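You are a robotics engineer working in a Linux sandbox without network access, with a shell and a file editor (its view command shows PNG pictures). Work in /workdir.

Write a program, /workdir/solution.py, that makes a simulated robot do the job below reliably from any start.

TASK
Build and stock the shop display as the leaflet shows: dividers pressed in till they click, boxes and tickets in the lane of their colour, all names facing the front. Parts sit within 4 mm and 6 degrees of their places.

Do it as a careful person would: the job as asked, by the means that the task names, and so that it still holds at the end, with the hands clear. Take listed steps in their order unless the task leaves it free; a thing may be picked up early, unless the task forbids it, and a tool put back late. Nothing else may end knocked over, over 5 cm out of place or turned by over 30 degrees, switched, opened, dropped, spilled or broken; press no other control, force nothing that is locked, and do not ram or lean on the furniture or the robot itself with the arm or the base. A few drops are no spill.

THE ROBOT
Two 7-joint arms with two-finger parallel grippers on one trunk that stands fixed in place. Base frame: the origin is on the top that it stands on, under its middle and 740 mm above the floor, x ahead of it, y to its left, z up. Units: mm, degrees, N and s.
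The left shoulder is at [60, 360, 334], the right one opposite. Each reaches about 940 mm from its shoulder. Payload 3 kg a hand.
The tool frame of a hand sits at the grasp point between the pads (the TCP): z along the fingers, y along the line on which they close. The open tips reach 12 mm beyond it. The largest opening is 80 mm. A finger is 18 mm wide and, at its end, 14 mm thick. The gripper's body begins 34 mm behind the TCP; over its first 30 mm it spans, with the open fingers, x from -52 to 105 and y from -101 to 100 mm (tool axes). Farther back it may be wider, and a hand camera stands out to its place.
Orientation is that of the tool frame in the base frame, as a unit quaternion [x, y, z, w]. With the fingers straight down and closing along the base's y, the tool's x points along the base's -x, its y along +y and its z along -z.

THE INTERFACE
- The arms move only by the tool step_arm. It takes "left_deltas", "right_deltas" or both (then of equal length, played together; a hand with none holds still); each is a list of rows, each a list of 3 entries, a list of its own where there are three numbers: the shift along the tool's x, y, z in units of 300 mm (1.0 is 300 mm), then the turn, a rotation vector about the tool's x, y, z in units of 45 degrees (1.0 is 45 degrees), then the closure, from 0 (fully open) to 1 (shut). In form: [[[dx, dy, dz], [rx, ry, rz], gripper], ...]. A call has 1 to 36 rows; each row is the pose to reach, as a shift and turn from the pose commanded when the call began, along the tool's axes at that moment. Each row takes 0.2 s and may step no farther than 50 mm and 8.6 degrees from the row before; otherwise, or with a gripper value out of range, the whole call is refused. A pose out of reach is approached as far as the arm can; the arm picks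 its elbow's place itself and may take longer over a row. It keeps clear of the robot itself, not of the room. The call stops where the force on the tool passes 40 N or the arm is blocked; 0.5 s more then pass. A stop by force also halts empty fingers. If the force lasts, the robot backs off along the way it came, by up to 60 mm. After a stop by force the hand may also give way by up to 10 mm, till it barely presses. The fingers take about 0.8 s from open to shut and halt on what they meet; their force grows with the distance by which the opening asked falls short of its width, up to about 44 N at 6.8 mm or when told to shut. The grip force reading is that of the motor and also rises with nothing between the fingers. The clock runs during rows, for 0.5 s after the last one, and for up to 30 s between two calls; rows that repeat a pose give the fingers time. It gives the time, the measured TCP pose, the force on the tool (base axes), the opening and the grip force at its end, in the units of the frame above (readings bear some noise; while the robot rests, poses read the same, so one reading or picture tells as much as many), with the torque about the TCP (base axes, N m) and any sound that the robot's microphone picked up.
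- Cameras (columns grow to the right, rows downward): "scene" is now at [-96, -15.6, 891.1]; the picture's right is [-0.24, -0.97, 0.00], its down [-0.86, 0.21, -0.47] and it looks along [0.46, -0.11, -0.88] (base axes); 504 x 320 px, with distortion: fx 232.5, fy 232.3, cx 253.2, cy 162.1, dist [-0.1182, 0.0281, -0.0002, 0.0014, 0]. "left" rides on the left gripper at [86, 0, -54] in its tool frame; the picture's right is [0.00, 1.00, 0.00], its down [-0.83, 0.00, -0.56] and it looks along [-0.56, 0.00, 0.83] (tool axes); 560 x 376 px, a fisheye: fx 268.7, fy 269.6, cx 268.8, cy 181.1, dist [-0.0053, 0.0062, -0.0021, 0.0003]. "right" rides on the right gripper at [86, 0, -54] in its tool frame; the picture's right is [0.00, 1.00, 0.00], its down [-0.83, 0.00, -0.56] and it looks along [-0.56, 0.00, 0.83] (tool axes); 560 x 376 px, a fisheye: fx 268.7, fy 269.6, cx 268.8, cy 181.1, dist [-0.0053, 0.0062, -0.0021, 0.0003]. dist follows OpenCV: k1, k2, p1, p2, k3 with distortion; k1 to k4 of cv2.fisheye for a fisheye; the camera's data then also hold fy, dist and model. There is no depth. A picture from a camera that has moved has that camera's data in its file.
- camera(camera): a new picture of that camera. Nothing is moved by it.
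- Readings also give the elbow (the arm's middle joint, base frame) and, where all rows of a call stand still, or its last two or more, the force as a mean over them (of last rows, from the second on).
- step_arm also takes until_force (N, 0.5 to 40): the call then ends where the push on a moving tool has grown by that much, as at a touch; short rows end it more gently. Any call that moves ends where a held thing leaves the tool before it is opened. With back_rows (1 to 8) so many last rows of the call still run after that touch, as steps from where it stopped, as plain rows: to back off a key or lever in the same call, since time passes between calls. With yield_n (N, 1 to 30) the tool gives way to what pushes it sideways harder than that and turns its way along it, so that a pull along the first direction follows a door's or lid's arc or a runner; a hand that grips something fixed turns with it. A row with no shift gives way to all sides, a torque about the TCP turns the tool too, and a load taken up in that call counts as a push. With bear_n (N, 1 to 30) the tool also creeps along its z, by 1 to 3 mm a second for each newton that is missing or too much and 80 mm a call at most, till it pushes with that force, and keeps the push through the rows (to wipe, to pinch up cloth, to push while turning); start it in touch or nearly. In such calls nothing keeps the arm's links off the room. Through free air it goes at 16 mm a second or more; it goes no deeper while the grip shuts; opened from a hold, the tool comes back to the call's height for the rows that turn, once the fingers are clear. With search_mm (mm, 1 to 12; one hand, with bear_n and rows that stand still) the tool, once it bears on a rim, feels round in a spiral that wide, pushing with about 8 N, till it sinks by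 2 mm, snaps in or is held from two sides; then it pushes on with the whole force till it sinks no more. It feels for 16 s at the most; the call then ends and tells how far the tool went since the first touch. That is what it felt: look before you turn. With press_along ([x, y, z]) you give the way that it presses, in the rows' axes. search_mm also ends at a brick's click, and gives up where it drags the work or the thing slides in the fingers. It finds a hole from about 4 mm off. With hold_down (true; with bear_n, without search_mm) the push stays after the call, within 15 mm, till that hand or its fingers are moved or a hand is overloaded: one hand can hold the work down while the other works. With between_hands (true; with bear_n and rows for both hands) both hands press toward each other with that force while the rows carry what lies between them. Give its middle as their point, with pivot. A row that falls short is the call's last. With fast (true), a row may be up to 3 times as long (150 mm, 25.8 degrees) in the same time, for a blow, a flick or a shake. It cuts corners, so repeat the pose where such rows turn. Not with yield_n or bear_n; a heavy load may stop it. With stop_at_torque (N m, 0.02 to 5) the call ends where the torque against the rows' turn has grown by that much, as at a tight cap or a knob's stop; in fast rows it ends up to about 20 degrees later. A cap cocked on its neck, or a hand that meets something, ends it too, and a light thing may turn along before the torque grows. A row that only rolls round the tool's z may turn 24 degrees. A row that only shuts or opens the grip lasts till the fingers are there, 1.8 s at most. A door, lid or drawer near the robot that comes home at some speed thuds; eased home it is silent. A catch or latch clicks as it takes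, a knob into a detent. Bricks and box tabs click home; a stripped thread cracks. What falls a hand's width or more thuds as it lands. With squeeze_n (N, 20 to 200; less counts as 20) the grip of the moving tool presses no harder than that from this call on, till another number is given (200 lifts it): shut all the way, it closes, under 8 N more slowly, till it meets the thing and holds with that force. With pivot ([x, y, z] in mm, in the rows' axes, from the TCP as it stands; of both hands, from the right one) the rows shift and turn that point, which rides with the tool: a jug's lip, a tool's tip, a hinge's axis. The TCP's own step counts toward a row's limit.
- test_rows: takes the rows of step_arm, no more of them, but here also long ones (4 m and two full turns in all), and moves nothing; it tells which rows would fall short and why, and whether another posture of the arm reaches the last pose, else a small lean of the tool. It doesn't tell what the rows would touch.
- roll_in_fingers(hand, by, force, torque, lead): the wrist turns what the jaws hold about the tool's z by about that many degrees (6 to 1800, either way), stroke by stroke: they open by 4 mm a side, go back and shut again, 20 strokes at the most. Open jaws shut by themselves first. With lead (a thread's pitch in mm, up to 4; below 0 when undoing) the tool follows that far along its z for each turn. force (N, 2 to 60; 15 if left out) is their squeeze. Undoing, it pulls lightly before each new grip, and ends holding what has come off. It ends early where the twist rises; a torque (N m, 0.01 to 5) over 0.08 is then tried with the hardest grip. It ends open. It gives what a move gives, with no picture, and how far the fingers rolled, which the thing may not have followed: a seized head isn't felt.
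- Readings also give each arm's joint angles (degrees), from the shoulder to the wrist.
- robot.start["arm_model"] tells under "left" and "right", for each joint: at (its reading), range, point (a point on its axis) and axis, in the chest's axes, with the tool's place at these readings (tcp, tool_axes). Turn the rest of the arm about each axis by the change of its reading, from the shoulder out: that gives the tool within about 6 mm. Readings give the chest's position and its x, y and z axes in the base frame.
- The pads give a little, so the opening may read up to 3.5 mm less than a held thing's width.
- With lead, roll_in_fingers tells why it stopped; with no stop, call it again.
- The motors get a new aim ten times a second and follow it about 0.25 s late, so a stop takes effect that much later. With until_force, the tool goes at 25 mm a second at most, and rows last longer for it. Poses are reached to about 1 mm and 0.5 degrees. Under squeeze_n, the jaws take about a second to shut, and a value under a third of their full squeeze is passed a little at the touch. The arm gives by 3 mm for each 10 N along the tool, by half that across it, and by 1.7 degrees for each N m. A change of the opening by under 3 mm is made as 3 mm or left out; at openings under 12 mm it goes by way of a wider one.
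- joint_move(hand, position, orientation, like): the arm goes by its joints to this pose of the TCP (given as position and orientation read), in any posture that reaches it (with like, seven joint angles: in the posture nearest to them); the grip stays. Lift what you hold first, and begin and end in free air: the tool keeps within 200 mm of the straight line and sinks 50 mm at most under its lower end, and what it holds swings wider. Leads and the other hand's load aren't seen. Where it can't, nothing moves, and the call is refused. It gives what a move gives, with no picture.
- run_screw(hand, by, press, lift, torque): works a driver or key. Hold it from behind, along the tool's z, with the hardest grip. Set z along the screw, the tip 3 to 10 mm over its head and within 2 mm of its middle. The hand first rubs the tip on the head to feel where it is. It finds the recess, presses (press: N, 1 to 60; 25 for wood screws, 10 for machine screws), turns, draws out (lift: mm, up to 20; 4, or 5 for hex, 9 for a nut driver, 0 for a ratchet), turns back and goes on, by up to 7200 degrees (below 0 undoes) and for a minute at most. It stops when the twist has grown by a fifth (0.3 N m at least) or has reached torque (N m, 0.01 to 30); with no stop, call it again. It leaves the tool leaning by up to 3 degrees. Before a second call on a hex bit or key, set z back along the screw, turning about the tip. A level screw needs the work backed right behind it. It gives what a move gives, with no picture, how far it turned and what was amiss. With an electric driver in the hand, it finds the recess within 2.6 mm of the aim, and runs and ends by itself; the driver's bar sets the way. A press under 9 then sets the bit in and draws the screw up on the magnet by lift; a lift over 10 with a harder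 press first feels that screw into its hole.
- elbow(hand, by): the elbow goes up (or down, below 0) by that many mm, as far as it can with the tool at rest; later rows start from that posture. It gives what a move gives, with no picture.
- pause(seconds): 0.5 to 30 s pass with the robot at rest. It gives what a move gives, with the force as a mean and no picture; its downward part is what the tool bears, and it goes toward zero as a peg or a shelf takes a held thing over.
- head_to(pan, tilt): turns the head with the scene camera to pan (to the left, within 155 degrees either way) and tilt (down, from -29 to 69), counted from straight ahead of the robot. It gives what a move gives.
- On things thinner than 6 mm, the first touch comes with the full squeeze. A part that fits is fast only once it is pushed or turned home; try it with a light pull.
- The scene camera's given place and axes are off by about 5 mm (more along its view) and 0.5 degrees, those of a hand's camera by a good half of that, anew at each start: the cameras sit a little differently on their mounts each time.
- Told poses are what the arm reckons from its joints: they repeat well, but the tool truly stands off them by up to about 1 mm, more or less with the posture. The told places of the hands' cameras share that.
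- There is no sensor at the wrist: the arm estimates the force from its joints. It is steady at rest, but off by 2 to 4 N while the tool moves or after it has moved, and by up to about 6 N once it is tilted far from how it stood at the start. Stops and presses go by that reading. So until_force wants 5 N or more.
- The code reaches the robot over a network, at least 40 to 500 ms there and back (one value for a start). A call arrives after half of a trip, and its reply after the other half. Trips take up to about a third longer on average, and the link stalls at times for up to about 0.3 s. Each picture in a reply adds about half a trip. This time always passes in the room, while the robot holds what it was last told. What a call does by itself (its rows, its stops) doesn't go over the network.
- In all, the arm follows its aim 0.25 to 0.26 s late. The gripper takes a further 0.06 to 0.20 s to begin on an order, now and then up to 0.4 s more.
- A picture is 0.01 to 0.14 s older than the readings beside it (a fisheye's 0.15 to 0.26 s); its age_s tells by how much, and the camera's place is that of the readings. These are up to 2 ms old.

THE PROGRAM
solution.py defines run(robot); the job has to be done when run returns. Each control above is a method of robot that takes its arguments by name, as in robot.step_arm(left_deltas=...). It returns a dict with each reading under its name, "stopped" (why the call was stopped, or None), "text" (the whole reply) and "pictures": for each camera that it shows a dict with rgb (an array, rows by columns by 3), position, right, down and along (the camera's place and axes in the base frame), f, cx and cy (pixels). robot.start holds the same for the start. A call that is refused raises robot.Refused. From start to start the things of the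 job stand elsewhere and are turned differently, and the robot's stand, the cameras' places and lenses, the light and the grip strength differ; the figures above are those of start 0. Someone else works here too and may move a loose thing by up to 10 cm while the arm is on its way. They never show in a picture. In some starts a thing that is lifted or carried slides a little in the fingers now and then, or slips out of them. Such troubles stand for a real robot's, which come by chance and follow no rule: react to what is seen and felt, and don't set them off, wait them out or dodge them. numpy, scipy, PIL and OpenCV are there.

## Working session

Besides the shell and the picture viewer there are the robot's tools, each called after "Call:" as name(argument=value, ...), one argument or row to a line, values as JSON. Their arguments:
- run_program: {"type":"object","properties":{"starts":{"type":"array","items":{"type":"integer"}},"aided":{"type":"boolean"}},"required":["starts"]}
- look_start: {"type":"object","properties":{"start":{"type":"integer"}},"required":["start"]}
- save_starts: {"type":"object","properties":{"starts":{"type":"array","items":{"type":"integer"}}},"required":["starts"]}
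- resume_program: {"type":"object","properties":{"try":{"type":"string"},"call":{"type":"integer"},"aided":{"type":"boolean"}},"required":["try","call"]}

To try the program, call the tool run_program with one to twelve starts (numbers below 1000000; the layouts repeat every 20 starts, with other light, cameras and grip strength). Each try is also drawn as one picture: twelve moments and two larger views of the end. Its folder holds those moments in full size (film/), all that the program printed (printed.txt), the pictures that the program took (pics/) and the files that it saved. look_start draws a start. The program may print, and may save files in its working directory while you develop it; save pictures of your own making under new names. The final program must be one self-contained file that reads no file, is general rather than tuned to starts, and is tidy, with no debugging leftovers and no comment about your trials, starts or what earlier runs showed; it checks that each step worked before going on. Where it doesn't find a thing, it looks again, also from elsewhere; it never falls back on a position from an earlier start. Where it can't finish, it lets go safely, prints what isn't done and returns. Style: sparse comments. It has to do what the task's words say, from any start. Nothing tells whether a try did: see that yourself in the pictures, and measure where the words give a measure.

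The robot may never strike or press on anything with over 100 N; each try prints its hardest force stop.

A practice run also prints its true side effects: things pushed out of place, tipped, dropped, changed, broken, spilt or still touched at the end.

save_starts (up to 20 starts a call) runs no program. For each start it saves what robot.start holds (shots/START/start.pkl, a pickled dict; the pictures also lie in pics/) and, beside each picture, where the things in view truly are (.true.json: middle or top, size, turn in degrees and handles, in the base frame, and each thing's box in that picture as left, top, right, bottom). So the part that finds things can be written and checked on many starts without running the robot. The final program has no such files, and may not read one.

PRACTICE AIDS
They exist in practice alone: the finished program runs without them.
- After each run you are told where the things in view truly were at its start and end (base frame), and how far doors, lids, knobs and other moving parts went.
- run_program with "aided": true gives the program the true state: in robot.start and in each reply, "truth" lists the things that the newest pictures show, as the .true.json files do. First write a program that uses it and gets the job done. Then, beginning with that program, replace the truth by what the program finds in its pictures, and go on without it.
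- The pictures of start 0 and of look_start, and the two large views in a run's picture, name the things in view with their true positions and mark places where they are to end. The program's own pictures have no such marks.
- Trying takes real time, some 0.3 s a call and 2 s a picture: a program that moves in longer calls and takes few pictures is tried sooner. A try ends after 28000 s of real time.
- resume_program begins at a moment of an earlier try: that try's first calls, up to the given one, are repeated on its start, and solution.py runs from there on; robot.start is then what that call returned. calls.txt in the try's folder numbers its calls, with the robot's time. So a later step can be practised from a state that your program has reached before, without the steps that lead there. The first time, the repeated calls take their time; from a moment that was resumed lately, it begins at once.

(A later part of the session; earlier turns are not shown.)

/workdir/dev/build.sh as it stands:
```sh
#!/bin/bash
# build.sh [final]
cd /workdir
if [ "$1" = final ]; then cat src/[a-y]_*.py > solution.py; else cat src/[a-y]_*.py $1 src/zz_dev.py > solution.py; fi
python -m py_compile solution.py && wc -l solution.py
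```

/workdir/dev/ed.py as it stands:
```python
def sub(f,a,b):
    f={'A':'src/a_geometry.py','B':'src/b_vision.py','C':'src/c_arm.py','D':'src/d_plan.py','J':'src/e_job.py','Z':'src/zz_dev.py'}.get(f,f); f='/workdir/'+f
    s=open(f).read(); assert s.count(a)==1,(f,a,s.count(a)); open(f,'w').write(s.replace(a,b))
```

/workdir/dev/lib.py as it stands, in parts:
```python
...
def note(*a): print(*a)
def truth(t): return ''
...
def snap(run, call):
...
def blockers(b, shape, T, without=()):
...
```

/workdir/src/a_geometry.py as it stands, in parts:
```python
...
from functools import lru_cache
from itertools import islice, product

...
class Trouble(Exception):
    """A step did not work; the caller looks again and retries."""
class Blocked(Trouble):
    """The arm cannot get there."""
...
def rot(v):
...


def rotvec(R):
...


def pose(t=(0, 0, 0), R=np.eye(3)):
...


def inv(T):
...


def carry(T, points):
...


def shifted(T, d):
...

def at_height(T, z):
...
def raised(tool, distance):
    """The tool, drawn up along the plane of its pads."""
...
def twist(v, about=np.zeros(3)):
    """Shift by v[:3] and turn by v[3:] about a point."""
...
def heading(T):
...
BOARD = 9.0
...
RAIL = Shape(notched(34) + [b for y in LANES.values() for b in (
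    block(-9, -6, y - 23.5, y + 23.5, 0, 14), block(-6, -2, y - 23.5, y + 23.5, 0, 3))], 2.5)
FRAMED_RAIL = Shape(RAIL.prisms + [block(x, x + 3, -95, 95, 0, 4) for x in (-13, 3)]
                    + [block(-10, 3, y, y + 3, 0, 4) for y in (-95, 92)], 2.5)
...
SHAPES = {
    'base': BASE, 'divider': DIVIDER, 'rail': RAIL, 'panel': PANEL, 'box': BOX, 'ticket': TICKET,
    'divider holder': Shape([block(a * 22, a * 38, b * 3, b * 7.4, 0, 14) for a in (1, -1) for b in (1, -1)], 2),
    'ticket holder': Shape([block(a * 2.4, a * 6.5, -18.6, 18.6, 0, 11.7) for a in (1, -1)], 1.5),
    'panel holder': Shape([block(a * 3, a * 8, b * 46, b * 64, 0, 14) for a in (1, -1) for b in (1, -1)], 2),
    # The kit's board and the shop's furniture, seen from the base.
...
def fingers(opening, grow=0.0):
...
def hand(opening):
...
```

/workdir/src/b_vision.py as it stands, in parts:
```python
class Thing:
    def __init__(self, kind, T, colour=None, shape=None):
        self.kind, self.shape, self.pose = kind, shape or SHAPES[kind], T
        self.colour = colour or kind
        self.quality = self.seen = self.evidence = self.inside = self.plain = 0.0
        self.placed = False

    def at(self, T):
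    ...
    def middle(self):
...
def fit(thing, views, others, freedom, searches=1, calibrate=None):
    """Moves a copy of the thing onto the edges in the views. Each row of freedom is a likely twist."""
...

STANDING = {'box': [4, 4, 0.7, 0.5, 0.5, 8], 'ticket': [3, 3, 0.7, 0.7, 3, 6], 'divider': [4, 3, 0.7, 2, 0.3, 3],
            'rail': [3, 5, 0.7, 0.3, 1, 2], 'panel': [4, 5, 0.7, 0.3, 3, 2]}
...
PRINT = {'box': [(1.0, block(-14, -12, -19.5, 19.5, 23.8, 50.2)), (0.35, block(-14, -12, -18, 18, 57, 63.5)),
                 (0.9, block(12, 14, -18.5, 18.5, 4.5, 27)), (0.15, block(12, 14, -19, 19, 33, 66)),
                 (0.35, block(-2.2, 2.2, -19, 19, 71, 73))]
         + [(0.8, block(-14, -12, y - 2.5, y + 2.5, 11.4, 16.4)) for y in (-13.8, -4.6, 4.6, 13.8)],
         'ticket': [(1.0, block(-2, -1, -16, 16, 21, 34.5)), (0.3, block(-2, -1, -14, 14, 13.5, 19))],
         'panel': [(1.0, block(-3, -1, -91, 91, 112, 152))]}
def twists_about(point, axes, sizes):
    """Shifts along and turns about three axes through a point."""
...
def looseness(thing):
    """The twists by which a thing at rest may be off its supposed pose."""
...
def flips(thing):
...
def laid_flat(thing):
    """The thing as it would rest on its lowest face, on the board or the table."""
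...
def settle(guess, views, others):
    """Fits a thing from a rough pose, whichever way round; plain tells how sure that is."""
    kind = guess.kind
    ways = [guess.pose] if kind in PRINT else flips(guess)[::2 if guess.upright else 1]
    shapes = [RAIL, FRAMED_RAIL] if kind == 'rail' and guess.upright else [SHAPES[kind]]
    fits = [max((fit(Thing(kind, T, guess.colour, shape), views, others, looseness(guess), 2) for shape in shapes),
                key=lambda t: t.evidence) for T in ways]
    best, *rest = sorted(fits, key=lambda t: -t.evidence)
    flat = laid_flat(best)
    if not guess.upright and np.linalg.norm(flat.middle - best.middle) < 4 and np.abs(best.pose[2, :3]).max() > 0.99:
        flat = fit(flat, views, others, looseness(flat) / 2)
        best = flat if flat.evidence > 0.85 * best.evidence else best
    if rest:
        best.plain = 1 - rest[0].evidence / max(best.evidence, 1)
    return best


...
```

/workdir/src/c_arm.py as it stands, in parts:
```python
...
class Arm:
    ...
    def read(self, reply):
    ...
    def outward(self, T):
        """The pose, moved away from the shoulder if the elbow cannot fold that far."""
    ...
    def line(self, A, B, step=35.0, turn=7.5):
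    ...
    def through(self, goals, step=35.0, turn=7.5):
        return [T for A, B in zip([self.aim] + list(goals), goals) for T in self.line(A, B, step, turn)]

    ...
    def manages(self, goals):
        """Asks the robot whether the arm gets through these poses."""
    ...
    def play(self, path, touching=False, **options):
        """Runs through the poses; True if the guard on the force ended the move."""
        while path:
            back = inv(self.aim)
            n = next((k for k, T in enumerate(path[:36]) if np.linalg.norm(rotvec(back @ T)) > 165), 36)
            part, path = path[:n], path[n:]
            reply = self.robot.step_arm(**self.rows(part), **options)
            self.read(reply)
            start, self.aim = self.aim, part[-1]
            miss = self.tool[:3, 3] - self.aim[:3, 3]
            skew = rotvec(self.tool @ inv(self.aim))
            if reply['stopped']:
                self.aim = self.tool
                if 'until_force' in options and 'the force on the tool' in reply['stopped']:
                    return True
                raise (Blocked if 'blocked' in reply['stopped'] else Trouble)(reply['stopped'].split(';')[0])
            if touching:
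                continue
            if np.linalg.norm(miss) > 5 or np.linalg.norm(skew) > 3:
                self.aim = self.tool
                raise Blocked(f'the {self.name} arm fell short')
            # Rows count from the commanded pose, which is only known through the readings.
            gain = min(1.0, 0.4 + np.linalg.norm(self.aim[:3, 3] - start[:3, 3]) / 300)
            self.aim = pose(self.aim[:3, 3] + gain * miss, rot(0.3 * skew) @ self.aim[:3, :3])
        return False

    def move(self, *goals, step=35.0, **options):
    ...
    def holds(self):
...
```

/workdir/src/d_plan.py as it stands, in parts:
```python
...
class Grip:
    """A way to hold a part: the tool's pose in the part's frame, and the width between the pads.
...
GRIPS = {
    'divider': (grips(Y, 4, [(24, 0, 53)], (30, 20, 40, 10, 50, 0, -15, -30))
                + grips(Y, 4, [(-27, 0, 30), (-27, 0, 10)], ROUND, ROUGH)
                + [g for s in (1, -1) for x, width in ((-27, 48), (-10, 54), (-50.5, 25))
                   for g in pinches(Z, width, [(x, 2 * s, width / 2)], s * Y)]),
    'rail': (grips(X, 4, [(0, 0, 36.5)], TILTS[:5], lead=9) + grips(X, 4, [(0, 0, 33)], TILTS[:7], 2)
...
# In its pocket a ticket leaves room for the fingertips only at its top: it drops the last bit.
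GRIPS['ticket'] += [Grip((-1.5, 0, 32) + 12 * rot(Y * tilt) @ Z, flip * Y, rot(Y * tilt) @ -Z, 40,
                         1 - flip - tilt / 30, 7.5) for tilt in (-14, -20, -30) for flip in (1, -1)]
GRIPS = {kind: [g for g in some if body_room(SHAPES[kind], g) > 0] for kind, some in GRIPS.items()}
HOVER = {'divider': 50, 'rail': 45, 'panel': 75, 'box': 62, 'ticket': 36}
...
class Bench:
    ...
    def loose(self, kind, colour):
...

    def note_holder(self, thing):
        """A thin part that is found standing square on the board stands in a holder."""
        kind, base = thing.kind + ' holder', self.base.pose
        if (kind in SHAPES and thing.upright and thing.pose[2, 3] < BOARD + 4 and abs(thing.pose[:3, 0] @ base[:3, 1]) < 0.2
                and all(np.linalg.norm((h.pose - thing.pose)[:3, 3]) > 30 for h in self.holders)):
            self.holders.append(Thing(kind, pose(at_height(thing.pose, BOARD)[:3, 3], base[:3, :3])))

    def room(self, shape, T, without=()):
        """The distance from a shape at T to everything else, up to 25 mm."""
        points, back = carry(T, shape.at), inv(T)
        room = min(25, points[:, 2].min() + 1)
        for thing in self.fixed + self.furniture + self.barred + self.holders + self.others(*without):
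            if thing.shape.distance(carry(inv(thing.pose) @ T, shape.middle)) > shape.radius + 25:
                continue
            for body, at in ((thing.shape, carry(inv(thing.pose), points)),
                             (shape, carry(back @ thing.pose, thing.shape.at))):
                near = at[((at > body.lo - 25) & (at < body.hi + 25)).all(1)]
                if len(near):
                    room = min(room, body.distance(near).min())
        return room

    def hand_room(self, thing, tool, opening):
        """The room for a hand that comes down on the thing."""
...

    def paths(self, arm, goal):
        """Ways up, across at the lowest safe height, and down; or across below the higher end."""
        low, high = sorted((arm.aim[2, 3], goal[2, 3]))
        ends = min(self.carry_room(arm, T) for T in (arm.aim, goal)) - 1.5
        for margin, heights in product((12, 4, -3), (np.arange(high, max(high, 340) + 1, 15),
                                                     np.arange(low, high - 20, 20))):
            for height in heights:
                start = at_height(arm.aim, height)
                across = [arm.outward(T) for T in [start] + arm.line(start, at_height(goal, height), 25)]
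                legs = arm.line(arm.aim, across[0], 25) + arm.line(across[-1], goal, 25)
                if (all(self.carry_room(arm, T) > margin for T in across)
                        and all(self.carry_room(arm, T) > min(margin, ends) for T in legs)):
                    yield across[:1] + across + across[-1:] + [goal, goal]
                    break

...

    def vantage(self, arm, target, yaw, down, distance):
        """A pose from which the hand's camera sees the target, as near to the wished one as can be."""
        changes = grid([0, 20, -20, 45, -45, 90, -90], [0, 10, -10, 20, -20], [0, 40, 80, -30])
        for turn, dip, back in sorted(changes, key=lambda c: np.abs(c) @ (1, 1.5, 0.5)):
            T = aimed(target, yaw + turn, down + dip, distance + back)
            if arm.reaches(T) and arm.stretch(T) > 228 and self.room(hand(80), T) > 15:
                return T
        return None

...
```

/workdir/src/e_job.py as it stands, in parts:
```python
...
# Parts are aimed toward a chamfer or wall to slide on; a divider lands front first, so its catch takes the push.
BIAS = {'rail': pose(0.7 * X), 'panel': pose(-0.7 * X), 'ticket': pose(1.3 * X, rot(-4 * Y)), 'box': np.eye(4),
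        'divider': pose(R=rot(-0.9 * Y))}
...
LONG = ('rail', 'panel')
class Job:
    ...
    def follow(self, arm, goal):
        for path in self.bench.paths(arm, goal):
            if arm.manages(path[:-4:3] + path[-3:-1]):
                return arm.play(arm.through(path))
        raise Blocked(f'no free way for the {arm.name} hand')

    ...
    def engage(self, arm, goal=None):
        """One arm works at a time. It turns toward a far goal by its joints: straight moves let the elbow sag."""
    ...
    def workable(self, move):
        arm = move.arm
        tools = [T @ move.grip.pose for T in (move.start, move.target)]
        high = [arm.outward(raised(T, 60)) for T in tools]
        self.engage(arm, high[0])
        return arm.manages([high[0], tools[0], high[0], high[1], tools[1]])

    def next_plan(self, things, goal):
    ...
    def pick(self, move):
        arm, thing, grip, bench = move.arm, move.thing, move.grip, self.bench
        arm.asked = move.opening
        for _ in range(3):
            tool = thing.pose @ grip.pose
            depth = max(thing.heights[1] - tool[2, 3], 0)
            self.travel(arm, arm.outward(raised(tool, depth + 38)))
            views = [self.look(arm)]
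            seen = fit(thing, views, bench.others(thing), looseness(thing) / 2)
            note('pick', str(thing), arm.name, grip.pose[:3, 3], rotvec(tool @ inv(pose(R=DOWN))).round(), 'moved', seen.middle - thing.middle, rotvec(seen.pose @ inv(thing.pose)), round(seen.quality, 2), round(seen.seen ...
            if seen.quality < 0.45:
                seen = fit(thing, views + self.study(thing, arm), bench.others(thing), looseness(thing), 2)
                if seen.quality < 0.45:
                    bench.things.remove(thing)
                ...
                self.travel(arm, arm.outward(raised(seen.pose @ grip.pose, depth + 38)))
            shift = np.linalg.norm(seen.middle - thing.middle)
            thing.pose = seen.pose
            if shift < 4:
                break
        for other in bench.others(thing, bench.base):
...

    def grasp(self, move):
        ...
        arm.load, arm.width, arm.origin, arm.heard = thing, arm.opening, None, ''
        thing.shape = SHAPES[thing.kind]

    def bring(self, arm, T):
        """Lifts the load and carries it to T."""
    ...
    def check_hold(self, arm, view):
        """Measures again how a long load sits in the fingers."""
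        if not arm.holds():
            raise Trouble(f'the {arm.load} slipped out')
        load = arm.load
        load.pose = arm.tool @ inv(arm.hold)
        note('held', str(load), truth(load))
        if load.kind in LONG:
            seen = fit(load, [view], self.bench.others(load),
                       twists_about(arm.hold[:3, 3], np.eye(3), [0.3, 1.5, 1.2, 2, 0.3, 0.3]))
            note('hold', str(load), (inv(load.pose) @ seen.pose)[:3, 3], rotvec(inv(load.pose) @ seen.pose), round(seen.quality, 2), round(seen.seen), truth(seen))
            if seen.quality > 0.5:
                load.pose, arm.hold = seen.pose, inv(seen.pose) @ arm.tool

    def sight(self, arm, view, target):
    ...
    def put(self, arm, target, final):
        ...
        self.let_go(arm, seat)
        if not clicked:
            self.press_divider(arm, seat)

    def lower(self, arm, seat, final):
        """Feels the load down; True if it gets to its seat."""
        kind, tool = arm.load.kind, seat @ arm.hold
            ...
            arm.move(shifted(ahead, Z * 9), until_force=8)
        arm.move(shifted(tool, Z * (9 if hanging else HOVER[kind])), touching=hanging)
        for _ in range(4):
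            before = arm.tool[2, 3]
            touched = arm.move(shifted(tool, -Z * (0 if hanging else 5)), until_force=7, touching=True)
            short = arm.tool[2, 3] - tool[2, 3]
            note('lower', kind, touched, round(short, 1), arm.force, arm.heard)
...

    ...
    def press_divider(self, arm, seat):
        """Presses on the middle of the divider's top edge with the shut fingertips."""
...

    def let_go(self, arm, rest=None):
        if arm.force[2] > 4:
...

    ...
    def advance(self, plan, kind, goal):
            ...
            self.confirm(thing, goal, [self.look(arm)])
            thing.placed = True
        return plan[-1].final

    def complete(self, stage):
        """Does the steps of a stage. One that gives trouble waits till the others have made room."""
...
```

```bash
cd /workdir; cp -r src /tmp/src_ctx7a; python - <<'P'
import sys; sys.path.insert(0,'dev')
from ed import sub
# arm: shortfalls
sub('C','''            if touching:
                continue
            if np.linalg.norm(miss) > 5 or np.linalg.norm(skew) > 3:
                self.aim = self.tool
                raise Blocked(f'the {self.name} arm fell short')
''','''            if touching:
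                if 'out of reach' in reply['text']:
                    self.aim = self.tool
                    break
                continue
            if np.linalg.norm(miss) > 5 or np.linalg.norm(skew) > 3:
                self.aim = self.tool
                raise Blocked(f'the {self.name} arm fell short')
''')
sub('A','from itertools import islice, product','from itertools import islice, pairwise, product')
sub('C','''        return [T for A, B in zip([self.aim] + list(goals), goals) for T in self.line(A, B, step, turn)]''','''        return [T for A, B in pairwise([self.aim, *goals]) for T in self.line(A, B, step, turn)]''')
# paths
s=open('src/d_plan.py').read()
a=s.index('    def paths(self, arm, goal):'); b=s.index('    def vantage(')
s=s[:a]+'''    def paths(self, arm, start, goal, opening, load=None, hold=None):
        """Ways up, across at the lowest safe height, and down. Where it is tight, the hand turns in the open."""
        def room(T):
            free = self.room(hand(round(opening / 4) * 4 + 4), T, [load])
            return min(free, self.room(load.shape, T @ inv(hold), [load])) if load else free

        def clear(poses, margin, ease):
            return all(room(T) > (min(margin, ends) if np.linalg.norm(places - T[:2, 3], axis=1).min() < ease else margin)
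                       for A, B in pairwise(poses) for T in arm.line(A, B, 25))

        low, high = sorted((start[2, 3], goal[2, 3]))
        ends, places = min(room(start), room(goal)) - 1.5, np.array([start[:2, 3], goal[:2, 3]])
        over, under = np.arange(high, max(high, 340) + 1, 15), np.arange(low, high - 20, 20)
        open_place = (self.base.middle[0] + 40, places[:, 1].mean(), 0)
        detour = [pose(open_place, T[:3, :3]) for T in (start, goal)]
        for (margin, ease), via, heights in product(((12, 0), (4, 0), (4, 80)), ([], detour), (over, under)):
            for height in heights:
                corners = [at_height(T, height) for T in (start, *via, goal)]
                across = [arm.outward(T) for T in corners[:1] + [
                    T for A, B in pairwise(corners) for T in arm.line(A, B, 70, 30)]]
                if (clear(across, margin, ease) and clear([start, across[0]], margin, np.inf)
                        and clear([across[-1], goal], margin, np.inf)):
                    yield across[:1] + across + across[-1:] + [goal, goal]
                    break

'''+s[b:]
a=s.index('    def note_holder(self, thing):'); b=s.index('    def room(self')
s=s[:a]+'''    def note_holder(self, thing):
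        """A thin part that is found standing square on the board stands in a holder."""
        kind, base = thing.kind + ' holder', self.base.pose
        skew = (heading(thing.pose) - heading(base) + 90) % 180 - 90
        if kind in SHAPES and thing.upright and thing.pose[2, 3] < BOARD + 4 and abs(skew) < 10:
            if thing.kind == 'ticket':
                thing.pose = twist(np.r_[0, 0, 0, -skew * Z], thing.middle) @ thing.pose
            place = pose(at_height(thing.pose, BOARD)[:3, 3], base[:3, :3])
            known = [h for h in self.holders if np.linalg.norm(h.pose - place) < 30 or h.kind == kind == 'panel holder']
            if not known:
                self.holders.append(Thing(kind, place))
            elif thing.kind != 'panel' and not thing.handled:
                known[0].pose = place

'''+s[b:]
open('src/d_plan.py','w').write(s)
sub('A','        self.placed = False\n','        self.placed = self.handled = False\n')
sub('D','''GRIPS['ticket'] += [Grip((-1.5, 0, 32) + 12 * rot(Y * tilt) @ Z, flip * Y, rot(Y * tilt) @ -Z, 40,
                         1 - flip - tilt / 30, 7.5) for tilt in (-14, -20, -30) for flip in (1, -1)]''','''GRIPS['ticket'] += [Grip((x, 0, 32) + 12 * rot(Y * tilt) @ Z, flip * Y, rot(Y * tilt) @ -Z, 40, cost - flip, 7.5)
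                    for x, tilt, cost in ((-1.5, -14, 1.5), (-1.5, -20, 1.7), (-1.5, -30, 2), (-3.5, -4, 2.5))
                    for flip in (1, -1)]''')
# vision
sub('B',"'ticket': [3, 3, 0.7, 0.7, 3, 6]","'ticket': [3, 3, 0.5, 0.3, 0.5, 6]")
sub('B','''    kind = guess.kind
    ways = [guess.pose] if kind in PRINT else flips(guess)[::2 if guess.upright else 1]
    shapes = [RAIL, FRAMED_RAIL] if kind == 'rail' and guess.upright else [SHAPES[kind]]
''','''    kind = guess.kind
    if guess.upright and abs(guess.pose[2, 3] - BOARD) < 7:
        guess = laid_flat(guess)
    ways = [guess.pose] if kind in PRINT else flips(guess)[::2 if guess.upright else 1]
    shapes = [RAIL, FRAMED_RAIL] if kind == 'rail' and guess.upright else [SHAPES[kind]]
''')
sub('B','''    flat = laid_flat(best)
    if not guess.upright and''','''    if kind == 'ticket' and guess.upright:
        leaning = max((fit(best.at(best.pose @ twist(np.r_[0, 0, 0, lean * Y], 25 * Z)), views, others, looseness(best))
                       for lean in (8, -8)), key=lambda t: t.evidence)
        best = leaning if leaning.evidence > 1.15 * best.evidence else best
    flat = laid_flat(best)
    if not guess.upright and''')
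# job
sub('J','''        for path in self.bench.paths(arm, goal):
            if arm.manages(path[:-4:3] + path[-3:-1]):''','''        for path in self.bench.paths(arm, arm.aim, goal, max(arm.opening, arm.asked), arm.load, arm.hold):
            if arm.manages(path[1:-3] + path[-3:-1]):''')
sub('J','''        arm = move.arm
        tools = [T @ move.grip.pose for T in (move.start, move.target)]
        high = [arm.outward(raised(T, 60)) for T in tools]
        self.engage(arm, high[0])
        return arm.manages([high[0], tools[0], high[0], high[1], tools[1]])
''','''        """Whether there is a way for the move that the arm can follow."""
        arm, grip = move.arm, move.grip
        start, end = (T @ grip.pose for T in (move.start, move.target))
        high, lifted = arm.outward(raised(start, 55)), shifted(start, 22 * Z)
        self.engage(arm, high)
        if not arm.manages([high, start]):
            return False
        hover = end if move.handed else shifted(end, Z * HOVER[move.thing.kind])
        paths = self.bench.paths(arm, lifted, hover, grip.width, move.thing, grip.pose)
        return any(arm.manages([high, lifted, *path[1:-3], hover, end, arm.outward(raised(end, 55))])
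                   for path in islice(paths, 3))
''')
sub('J','''            shift = np.linalg.norm(seen.middle - thing.middle)
            thing.pose = seen.pose
''','''            shift = np.linalg.norm(seen.middle - thing.middle)
            thing.pose = seen.pose
            bench.note_holder(thing)
''')
sub('J','''        thing.shape = SHAPES[thing.kind]

    def bring''','''        thing.shape, thing.handled = SHAPES[thing.kind], True

    def bring''')
sub('J','''        """Measures again how a long load sits in the fingers."""
        if not arm.holds():
            raise Trouble(f'the {arm.load} slipped out')
        load = arm.load
        load.pose = arm.tool @ inv(arm.hold)
        note('held', str(load), truth(load))
        if load.kind in LONG:
            seen = fit(load, [view], self.bench.others(load),
                       twists_about(arm.hold[:3, 3], np.eye(3), [0.3, 1.5, 1.2, 2, 0.3, 0.3]))
            note('hold', str(load), (inv(load.pose) @ seen.pose)[:3, 3], rotvec(inv(load.pose) @ seen.pose), round(seen.quality, 2), round(seen.seen), truth(seen))
            if seen.quality > 0.5:
                load.pose, arm.hold = seen.pose, inv(seen.pose) @ arm.tool
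''','''        """Measures again how the load sits in the fingers. Small changes can be told only on a long one."""
        if not arm.holds():
            raise Trouble(f'the {arm.load} slipped out')
        load, others = arm.load, self.bench.others(arm.load)
        load.pose = arm.tool @ inv(arm.hold)
        note('held', str(load), truth(load))
        freedom = twists_about(arm.hold[:3, 3], arm.hold[:3, :3], [1.5, 0.3, 1.2, 0.3, 2, 0.3])
        seen = fit(load, [view], others, freedom)
        slid = max((fit(load.at(shifted(load.pose, Z * z)), [view], others, 2 * freedom) for z in (10, 0, -8, -16)),
                   key=lambda t: t.evidence)
        note('hold', str(load), *[(t.middle - load.middle, rotvec(t.pose @ inv(load.pose)).round(), round(t.quality, 2), round(t.evidence), truth(t)) for t in (seen, slid)])
        if slid.quality > 0.5 and slid.evidence > 1.3 * seen.evidence + 5:
            seen = slid
        if seen.quality > 0.5 and (load.kind in LONG or np.linalg.norm(seen.middle - load.middle) > 4):
            load.pose, arm.hold = seen.pose, inv(seen.pose) @ arm.tool
''')
sub('J',"'ticket': pose(1.3 * X, rot(-4 * Y))","'ticket': pose(1.6 * X, rot(-5.5 * Y))")
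sub('J','''            touched = arm.move(shifted(tool, -Z * (0 if hanging else 5)), until_force=7, touching=True)
''','''            touched = arm.move(shifted(tool, -Z * (0 if hanging else 5)), step=1.2 if kind == 'ticket' else 35,
                               until_force=6 if kind == 'ticket' else 7, touching=True)
''')
sub('J','''        arm.move(shifted(tool, Z * (9 if hanging else HOVER[kind])), touching=hanging)
''','''        arm.move(shifted(tool, Z * (9 if hanging else 18 if kind == 'ticket' else HOVER[kind])), touching=hanging)
''')
sub('J','''        if not clicked:
            self.press_divider(arm, seat)
''','''        if not clicked:
            self.press_divider(arm, seat)
        if final and kind == 'ticket':
            self.straighten(arm, seat @ inv(BIAS[kind]))
''')
sub('J','''    def let_go(self, arm, rest=None):''','''    def straighten(self, arm, seat):
        """Tips a ticket that has dropped into its pocket back against the rail, with the shut fingertips."""
        R, back = seat[:3, :3] @ arm.hold[:3, :3], seat[:3, 0]
        tip = max((R @ (x, 0, 12) for x in (-9, 9)), key=lambda p: p @ back)
        tool = pose(carry(seat, (-0.8, 0, 26)) - tip, R)
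        ahead = shifted(tool, -9 * back)
        arm.move(shifted(ahead, 25 * Z))
        arm.grip(0)
        arm.move(ahead, step=10)
        arm.move(tool, ahead, shifted(ahead, 40 * Z), step=4, touching=True)

    def let_go(self, arm, rest=None):''')
sub('J','''            thing.placed = True
        return plan[-1].final''','''            thing.placed = True
        else:
            thing.plain = 0.0
        return plan[-1].final''')
P
dev/build.sh; cat > /tmp/fg.py <<'P'
exec(open('/workdir/dev/lib.py').read())
job=snap('030_start60',370); b=job.bench; t=b.loose('ticket','teal')[0]
for y in (54,-54):
  for g in GRIPS['ticket'][-8:]:
    tool=b.base.pose@pose((-45.7,y,20.5))@g.pose
    print(y,g.pose[:3,3].round(1),g.pose[0,0].round(2),round(b.hand_room(t,tool,50),1),blockers(b,hand(50),tool,[t]))
P
python /tmp/fg.py
```

```text
1778 solution.py
54 [12.5  0.  19. ] 0.0 -54.8 ['furniture:-15', 'board:-8', 'base:-15', 'teal box:-10', 'teal box:-11', 'orange box:-6', 'purple box:-14', 'panel:-16', 'divider:-12', 'divider:-9', 'divider:-7', 'rail:-5', 'table:-56']
54 [12.5  0.  19. ] 0.0 -54.8 ['furniture:-15', 'board:-8', 'base:-13', 'teal box:-10', 'teal box:-11', 'orange box:-16', 'panel:-16', 'divider:-7', 'divider:-9', 'rail:-5', 'table:-56']
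54 [-4.4  0.  43.6] -0.97 1.5 ['teal box:2', 'orange box:2', 'orange ticket:1']
54 [-4.4  0.  43.6] 0.97 -1.9 ['teal box:2', 'orange box:2', 'orange ticket:1', 'panel:-2']
54 [-5.6  0.  43.3] -0.94 1.4 ['teal box:3', 'orange box:3', 'orange ticket:1']
54 [-5.6  0.  43.3] 0.94 1.4 ['teal box:3', 'orange box:3', 'orange ticket:1']
54 [-7.5  0.  42.4] -0.87 1.3 ['orange ticket:1']
54 [-7.5  0.  42.4] 0.87 1.3 ['orange ticket:1']
-54 [12.5  0.  19. ] 0.0 -55.0 ['board:-8', 'base:-13', 'orange box:-16', 'purple box:-11', 'purple box:-10', 'panel:-16', 'divider:-7', 'divider:-9', 'rail:-5', 'table:-56']
-54 [12.5  0.  19. ] 0.0 -55.0 ['board:-8', 'base:-15', 'teal box:-14', 'orange box:-6', 'purple box:-11', 'purple box:-10', 'panel:-16', 'divider:-9', 'divider:-7', 'divider:-12', 'rail:-5', 'table:-56']
-54 [-4.4  0.  43.6] -0.97 1.5 ['orange box:2', 'purple box:2', 'orange ticket:1']
-54 [-4.4  0.  43.6] 0.97 -1.9 ['orange box:2', 'purple box:2', 'orange ticket:1', 'panel:-2']
-54 [-5.6  0.  43.3] -0.94 1.4 ['orange box:3', 'purple box:3', 'orange ticket:1']
-54 [-5.6  0.  43.3] 0.94 1.4 ['orange box:3', 'purple box:3', 'orange ticket:1']
-54 [-7.5  0.  42.4] -0.87 1.3 ['orange ticket:1']
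-54 [-7.5  0.  42.4] 0.87 1.3 ['orange ticket:1']Traceback (most recent call last):
  File "<stdin>", line 66, in <module>
  File "/workdir/dev/ed.py", line 3, in sub
    s=open(f).read(); assert s.count(a)==1,(f,a,s.count(a)); open(f,'w').write(s.replace(a,b))
                             ^^^^^^^^^^^^^
AssertionError: ('/workdir/src/a_geometry.py', '        self.placed = False\n', 0)
```

```bash
cd /workdir; grep -n "self.placed = False" src/*.py; python - <<'P'
import sys; sys.path.insert(0,'dev')
from ed import sub
sub('B','        self.placed = False\n','        self.placed = self.handled = False\n')
sub('D','''GRIPS['ticket'] += [Grip((-1.5, 0, 32) + 12 * rot(Y * tilt) @ Z, flip * Y, rot(Y * tilt) @ -Z, 40,
                         1 - flip - tilt / 30, 7.5) for tilt in (-14, -20, -30) for flip in (1, -1)]''','''GRIPS['ticket'] += [Grip((x, 0, 32) + 12 * rot(Y * tilt) @ Z, flip * Y, rot(Y * tilt) @ -Z, 40, cost - flip, 7.5)
                    for x, tilt, cost in ((-1.5, -14, 1.5), (-1.5, -20, 1.7), (-1.5, -30, 2), (-3.5, -8, 2.5))
                    for flip in (1, -1)]''')
# vision
sub('B',"'ticket': [3, 3, 0.7, 0.7, 3, 6]","'ticket': [3, 3, 0.5, 0.3, 0.5, 6]")
sub('B','''    kind = guess.kind
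    ways = [guess.pose] if kind in PRINT else flips(guess)[::2 if guess.upright else 1]
    shapes = [RAIL, FRAMED_RAIL] if kind == 'rail' and guess.upright else [SHAPES[kind]]
''','''    kind = guess.kind
    if guess.upright and abs(guess.pose[2, 3] - BOARD) < 7:
        guess = laid_flat(guess)
    ways = [guess.pose] if kind in PRINT else flips(guess)[::2 if guess.upright else 1]
    shapes = [RAIL, FRAMED_RAIL] if kind == 'rail' and guess.upright else [SHAPES[kind]]
''')
sub('B','''    flat = laid_flat(best)
    if not guess.upright and''','''    if kind == 'ticket' and guess.upright:
        leaning = max((fit(best.at(best.pose @ twist(np.r_[0, 0, 0, lean * Y], 25 * Z)), views, others, looseness(best))
                       for lean in (8, -8)), key=lambda t: t.evidence)
        best = leaning if leaning.evidence > 1.15 * best.evidence else best
    flat = laid_flat(best)
    if not guess.upright and''')
# job
sub('J','''        for path in self.bench.paths(arm, goal):
            if arm.manages(path[:-4:3] + path[-3:-1]):''','''        for path in self.bench.paths(arm, arm.aim, goal, max(arm.opening, arm.asked), arm.load, arm.hold):
            if arm.manages(path[1:-3] + [goal]):''')
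sub('J','''        arm = move.arm
        tools = [T @ move.grip.pose for T in (move.start, move.target)]
        high = [arm.outward(raised(T, 60)) for T in tools]
        self.engage(arm, high[0])
        return arm.manages([high[0], tools[0], high[0], high[1], tools[1]])
''','''        """Whether there is a way for the move that the arm can follow."""
        arm, grip = move.arm, move.grip
        start, end = (T @ grip.pose for T in (move.start, move.target))
        high, lifted = arm.outward(raised(start, 55)), shifted(start, 22 * Z)
        self.engage(arm, high)
        if not arm.manages([high, start]):
            return False
        hover = end if move.handed else shifted(end, Z * HOVER[move.thing.kind])
        paths = self.bench.paths(arm, lifted, hover, grip.width, move.thing, grip.pose)
        return any(arm.manages([high, lifted, *path[1:-3], hover, end, arm.outward(raised(end, 55))])
                   for path in islice(paths, 3))
''')
sub('J','''            shift = np.linalg.norm(seen.middle - thing.middle)
            thing.pose = seen.pose
''','''            shift = np.linalg.norm(seen.middle - thing.middle)
            thing.pose = seen.pose
            bench.note_holder(thing)
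''')
sub('J','''        thing.shape = SHAPES[thing.kind]

    def bring''','''        thing.shape, thing.handled = SHAPES[thing.kind], True

    def bring''')
sub('J','''        """Measures again how a long load sits in the fingers."""
        if not arm.holds():
            raise Trouble(f'the {arm.load} slipped out')
        load = arm.load
        load.pose = arm.tool @ inv(arm.hold)
        note('held', str(load), truth(load))
        if load.kind in LONG:
            seen = fit(load, [view], self.bench.others(load),
                       twists_about(arm.hold[:3, 3], np.eye(3), [0.3, 1.5, 1.2, 2, 0.3, 0.3]))
            note('hold', str(load), (inv(load.pose) @ seen.pose)[:3, 3], rotvec(inv(load.pose) @ seen.pose), round(seen.quality, 2), round(seen.seen), truth(seen))
            if seen.quality > 0.5:
                load.pose, arm.hold = seen.pose, inv(seen.pose) @ arm.tool
''','''        """Measures again how the load sits in the fingers. Small changes can be told only on a long one."""
        if not arm.holds():
            raise Trouble(f'the {arm.load} slipped out')
        load, others = arm.load, self.bench.others(arm.load)
        load.pose = arm.tool @ inv(arm.hold)
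        note('held', str(load), truth(load))
        freedom = twists_about(arm.hold[:3, 3], arm.hold[:3, :3], [1.5, 0.3, 1.2, 0.3, 2, 0.3])
        seen = fit(load, [view], others, freedom)
        slid = max((fit(load.at(shifted(load.pose, Z * z)), [view], others, 2 * freedom) for z in (10, 0, -8, -16)),
                   key=lambda t: t.evidence)
        note('hold', str(load), *[((t.middle - load.middle).round(1).tolist(), rotvec(t.pose @ inv(load.pose)).round().tolist(), round(t.quality, 2), round(t.evidence)) for t in (seen, slid)])
        if slid.quality > 0.5 and slid.evidence > 1.3 * seen.evidence + 5:
            seen = slid
        if seen.quality > 0.5 and (load.kind in LONG or np.linalg.norm(seen.middle - load.middle) > 4):
            load.pose, arm.hold = seen.pose, inv(seen.pose) @ arm.tool
''')
sub('J',"'ticket': pose(1.3 * X, rot(-4 * Y))","'ticket': pose(1.6 * X, rot(-5.5 * Y))")
sub('J','''            touched = arm.move(shifted(tool, -Z * (0 if hanging else 5)), until_force=7, touching=True)
''','''            touched = arm.move(shifted(tool, -Z * (0 if hanging else 5)), step=1.2 if kind == 'ticket' else 35,
                               until_force=6 if kind == 'ticket' else 7, touching=True)
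''')
sub('J','''        arm.move(shifted(tool, Z * (9 if hanging else HOVER[kind])), touching=hanging)
''','''        arm.move(shifted(tool, Z * (9 if hanging else 18 if kind == 'ticket' else HOVER[kind])), touching=hanging)
''')
sub('J','''        if not clicked:
            self.press_divider(arm, seat)
''','''        if not clicked:
            self.press_divider(arm, seat)
        if final and kind == 'ticket':
            self.straighten(arm, seat @ inv(BIAS[kind]))
''')
sub('J','''    def let_go(self, arm, rest=None):''','''    def straighten(self, arm, seat):
        """Tips a ticket that has dropped into its pocket back against the rail, with the shut fingertips."""
        R, back = seat[:3, :3] @ arm.hold[:3, :3], seat[:3, 0]
        tip = max((R @ (x, 0, 12) for x in (-9, 9)), key=lambda p: p @ back)
        tool = pose(carry(seat, (-0.8, 0, 26)) - tip, R)
        ahead = shifted(tool, -9 * back)
        arm.move(shifted(ahead, 25 * Z))
        arm.grip(0)
        arm.move(ahead, step=10)
        arm.move(tool, ahead, shifted(ahead, 40 * Z), step=4, touching=True)

    def let_go(self, arm, rest=None):''')
sub('J','''            thing.placed = True
        return plan[-1].final''','''            thing.placed = True
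        else:
            thing.plain = 0.0
        return plan[-1].final''')
P
dev/build.sh; python /tmp/fg.py | grep -v table
```

```text
src/b_vision.py:7:        self.placed = False
1811 solution.py
54 [-4.4  0.  43.6] -0.97 1.5 ['teal box:2', 'orange box:2', 'orange ticket:1']
54 [-4.4  0.  43.6] 0.97 -1.9 ['teal box:2', 'orange box:2', 'orange ticket:1', 'panel:-2']
54 [-5.6  0.  43.3] -0.94 1.4 ['teal box:3', 'orange box:3', 'orange ticket:1']
54 [-5.6  0.  43.3] 0.94 1.4 ['teal box:3', 'orange box:3', 'orange ticket:1']
54 [-7.5  0.  42.4] -0.87 1.3 ['orange ticket:1']
54 [-7.5  0.  42.4] 0.87 1.3 ['orange ticket:1']
54 [-5.2  0.  43.9] -0.99 1.8 ['orange ticket:2']
54 [-5.2  0.  43.9] 0.99 -3.0 ['teal box:2', 'orange ticket:2', 'panel:-3']
-54 [-4.4  0.  43.6] -0.97 1.5 ['orange box:2', 'purple box:2', 'orange ticket:1']
-54 [-4.4  0.  43.6] 0.97 -1.9 ['orange box:2', 'purple box:2', 'orange ticket:1', 'panel:-2']
-54 [-5.6  0.  43.3] -0.94 1.4 ['orange box:3', 'purple box:3', 'orange ticket:1']
-54 [-5.6  0.  43.3] 0.94 1.4 ['orange box:3', 'purple box:3', 'orange ticket:1']
-54 [-7.5  0.  42.4] -0.87 1.3 ['orange ticket:1']
-54 [-7.5  0.  42.4] 0.87 1.3 ['orange ticket:1']
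-54 [-5.2  0.  43.9] -0.99 1.8 ['orange ticket:2']
-54 [-5.2  0.  43.9] 0.99 -3.0 ['purple box:2', 'orange ticket:2', 'panel:-3']
```

```bash
cd /workdir; cat > /tmp/fg.py <<'P'
exec(open('/workdir/dev/lib.py').read())
job=snap('030_start60',370); b=job.bench; t=b.loose('ticket','teal')[0]
for y in (54,):
  for g in GRIPS['ticket'][-8:]:
    seat=b.base.pose@pose((-45.7,y,20.5)); R,back=seat[:3,:3]@g.pose[:3,:3],seat[:3,0]
    tip=max((R@(x,0,12) for x in (-9,9)),key=lambda p:p@back); tool=pose(carry(seat,(-0.8,0,26))-tip,R)
    print(y,g.pose[:3,3].round(1),g.pose[0,0].round(2),(tool-seat@g.pose)[:3,3].round(1),round(b.room(hand(0),tool,[t]),1),blockers(b,hand(0),tool,[t]),blockers(b,hand(0),shifted(tool,(-9,0,0)),[t]))
P
python /tmp/fg.py; python dev/plansim.py 0 1 3 4 6 7 11 16 2>&1 | sed 's/.* p:/p:/'
```

```text
54 [-4.4  0.  43.6] -0.97 [-8.  -0.  -8.2] 3.5 [] []
54 [-4.4  0.  43.6] 0.97 [-8.  -0.  -8.2] 1.3 ['teal box:1'] []
54 [-5.6  0.  43.3] -0.94 [-7.8 -0.  -9.1] 3.5 [] []
54 [-5.6  0.  43.3] 0.94 [-7.8 -0.  -9.1] 3.5 [] []
54 [-7.5  0.  42.4] -0.87 [ -7.1   0.  -10.5] 3.5 [] []
54 [-7.5  0.  42.4] 0.87 [ -7.1   0.  -10.5] 3.5 [] []
54 [-5.2  0.  43.9] -0.99 [-6.2 -0.  -7.2] 3.5 [] []
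54 [-5.2  0.  43.9] 0.99 [-6.2 -0.  -7.2] -3.7 ['teal box:-4', 'panel:-2'] ['teal box:-4']
p:r+0 t:r+20far t:r+0>r-8 t:r+52>l+20far 7
p:r+0 t:r-8 t:r-15>r-8 t:r-30>r-15>r-8 25
p:r+0 t:r-8>l-8 t:r+20far t:r+0>l+30far 9
p:r+0 t:r-8 t:r+8far>r-8 t:r+8far>r-8 21
p:r+0 t:l+20far t:r-8 t:r-8>l+30far 6
p:r+0 t:l+20far t:r-8>l-8 t:r-8>l+30far 27
p:r+0 t:l+20far t:r+20far t:r-14>l-20 25
p:r+0 t:r-8 t:r-8 t:r+8far>r+20far 7
```

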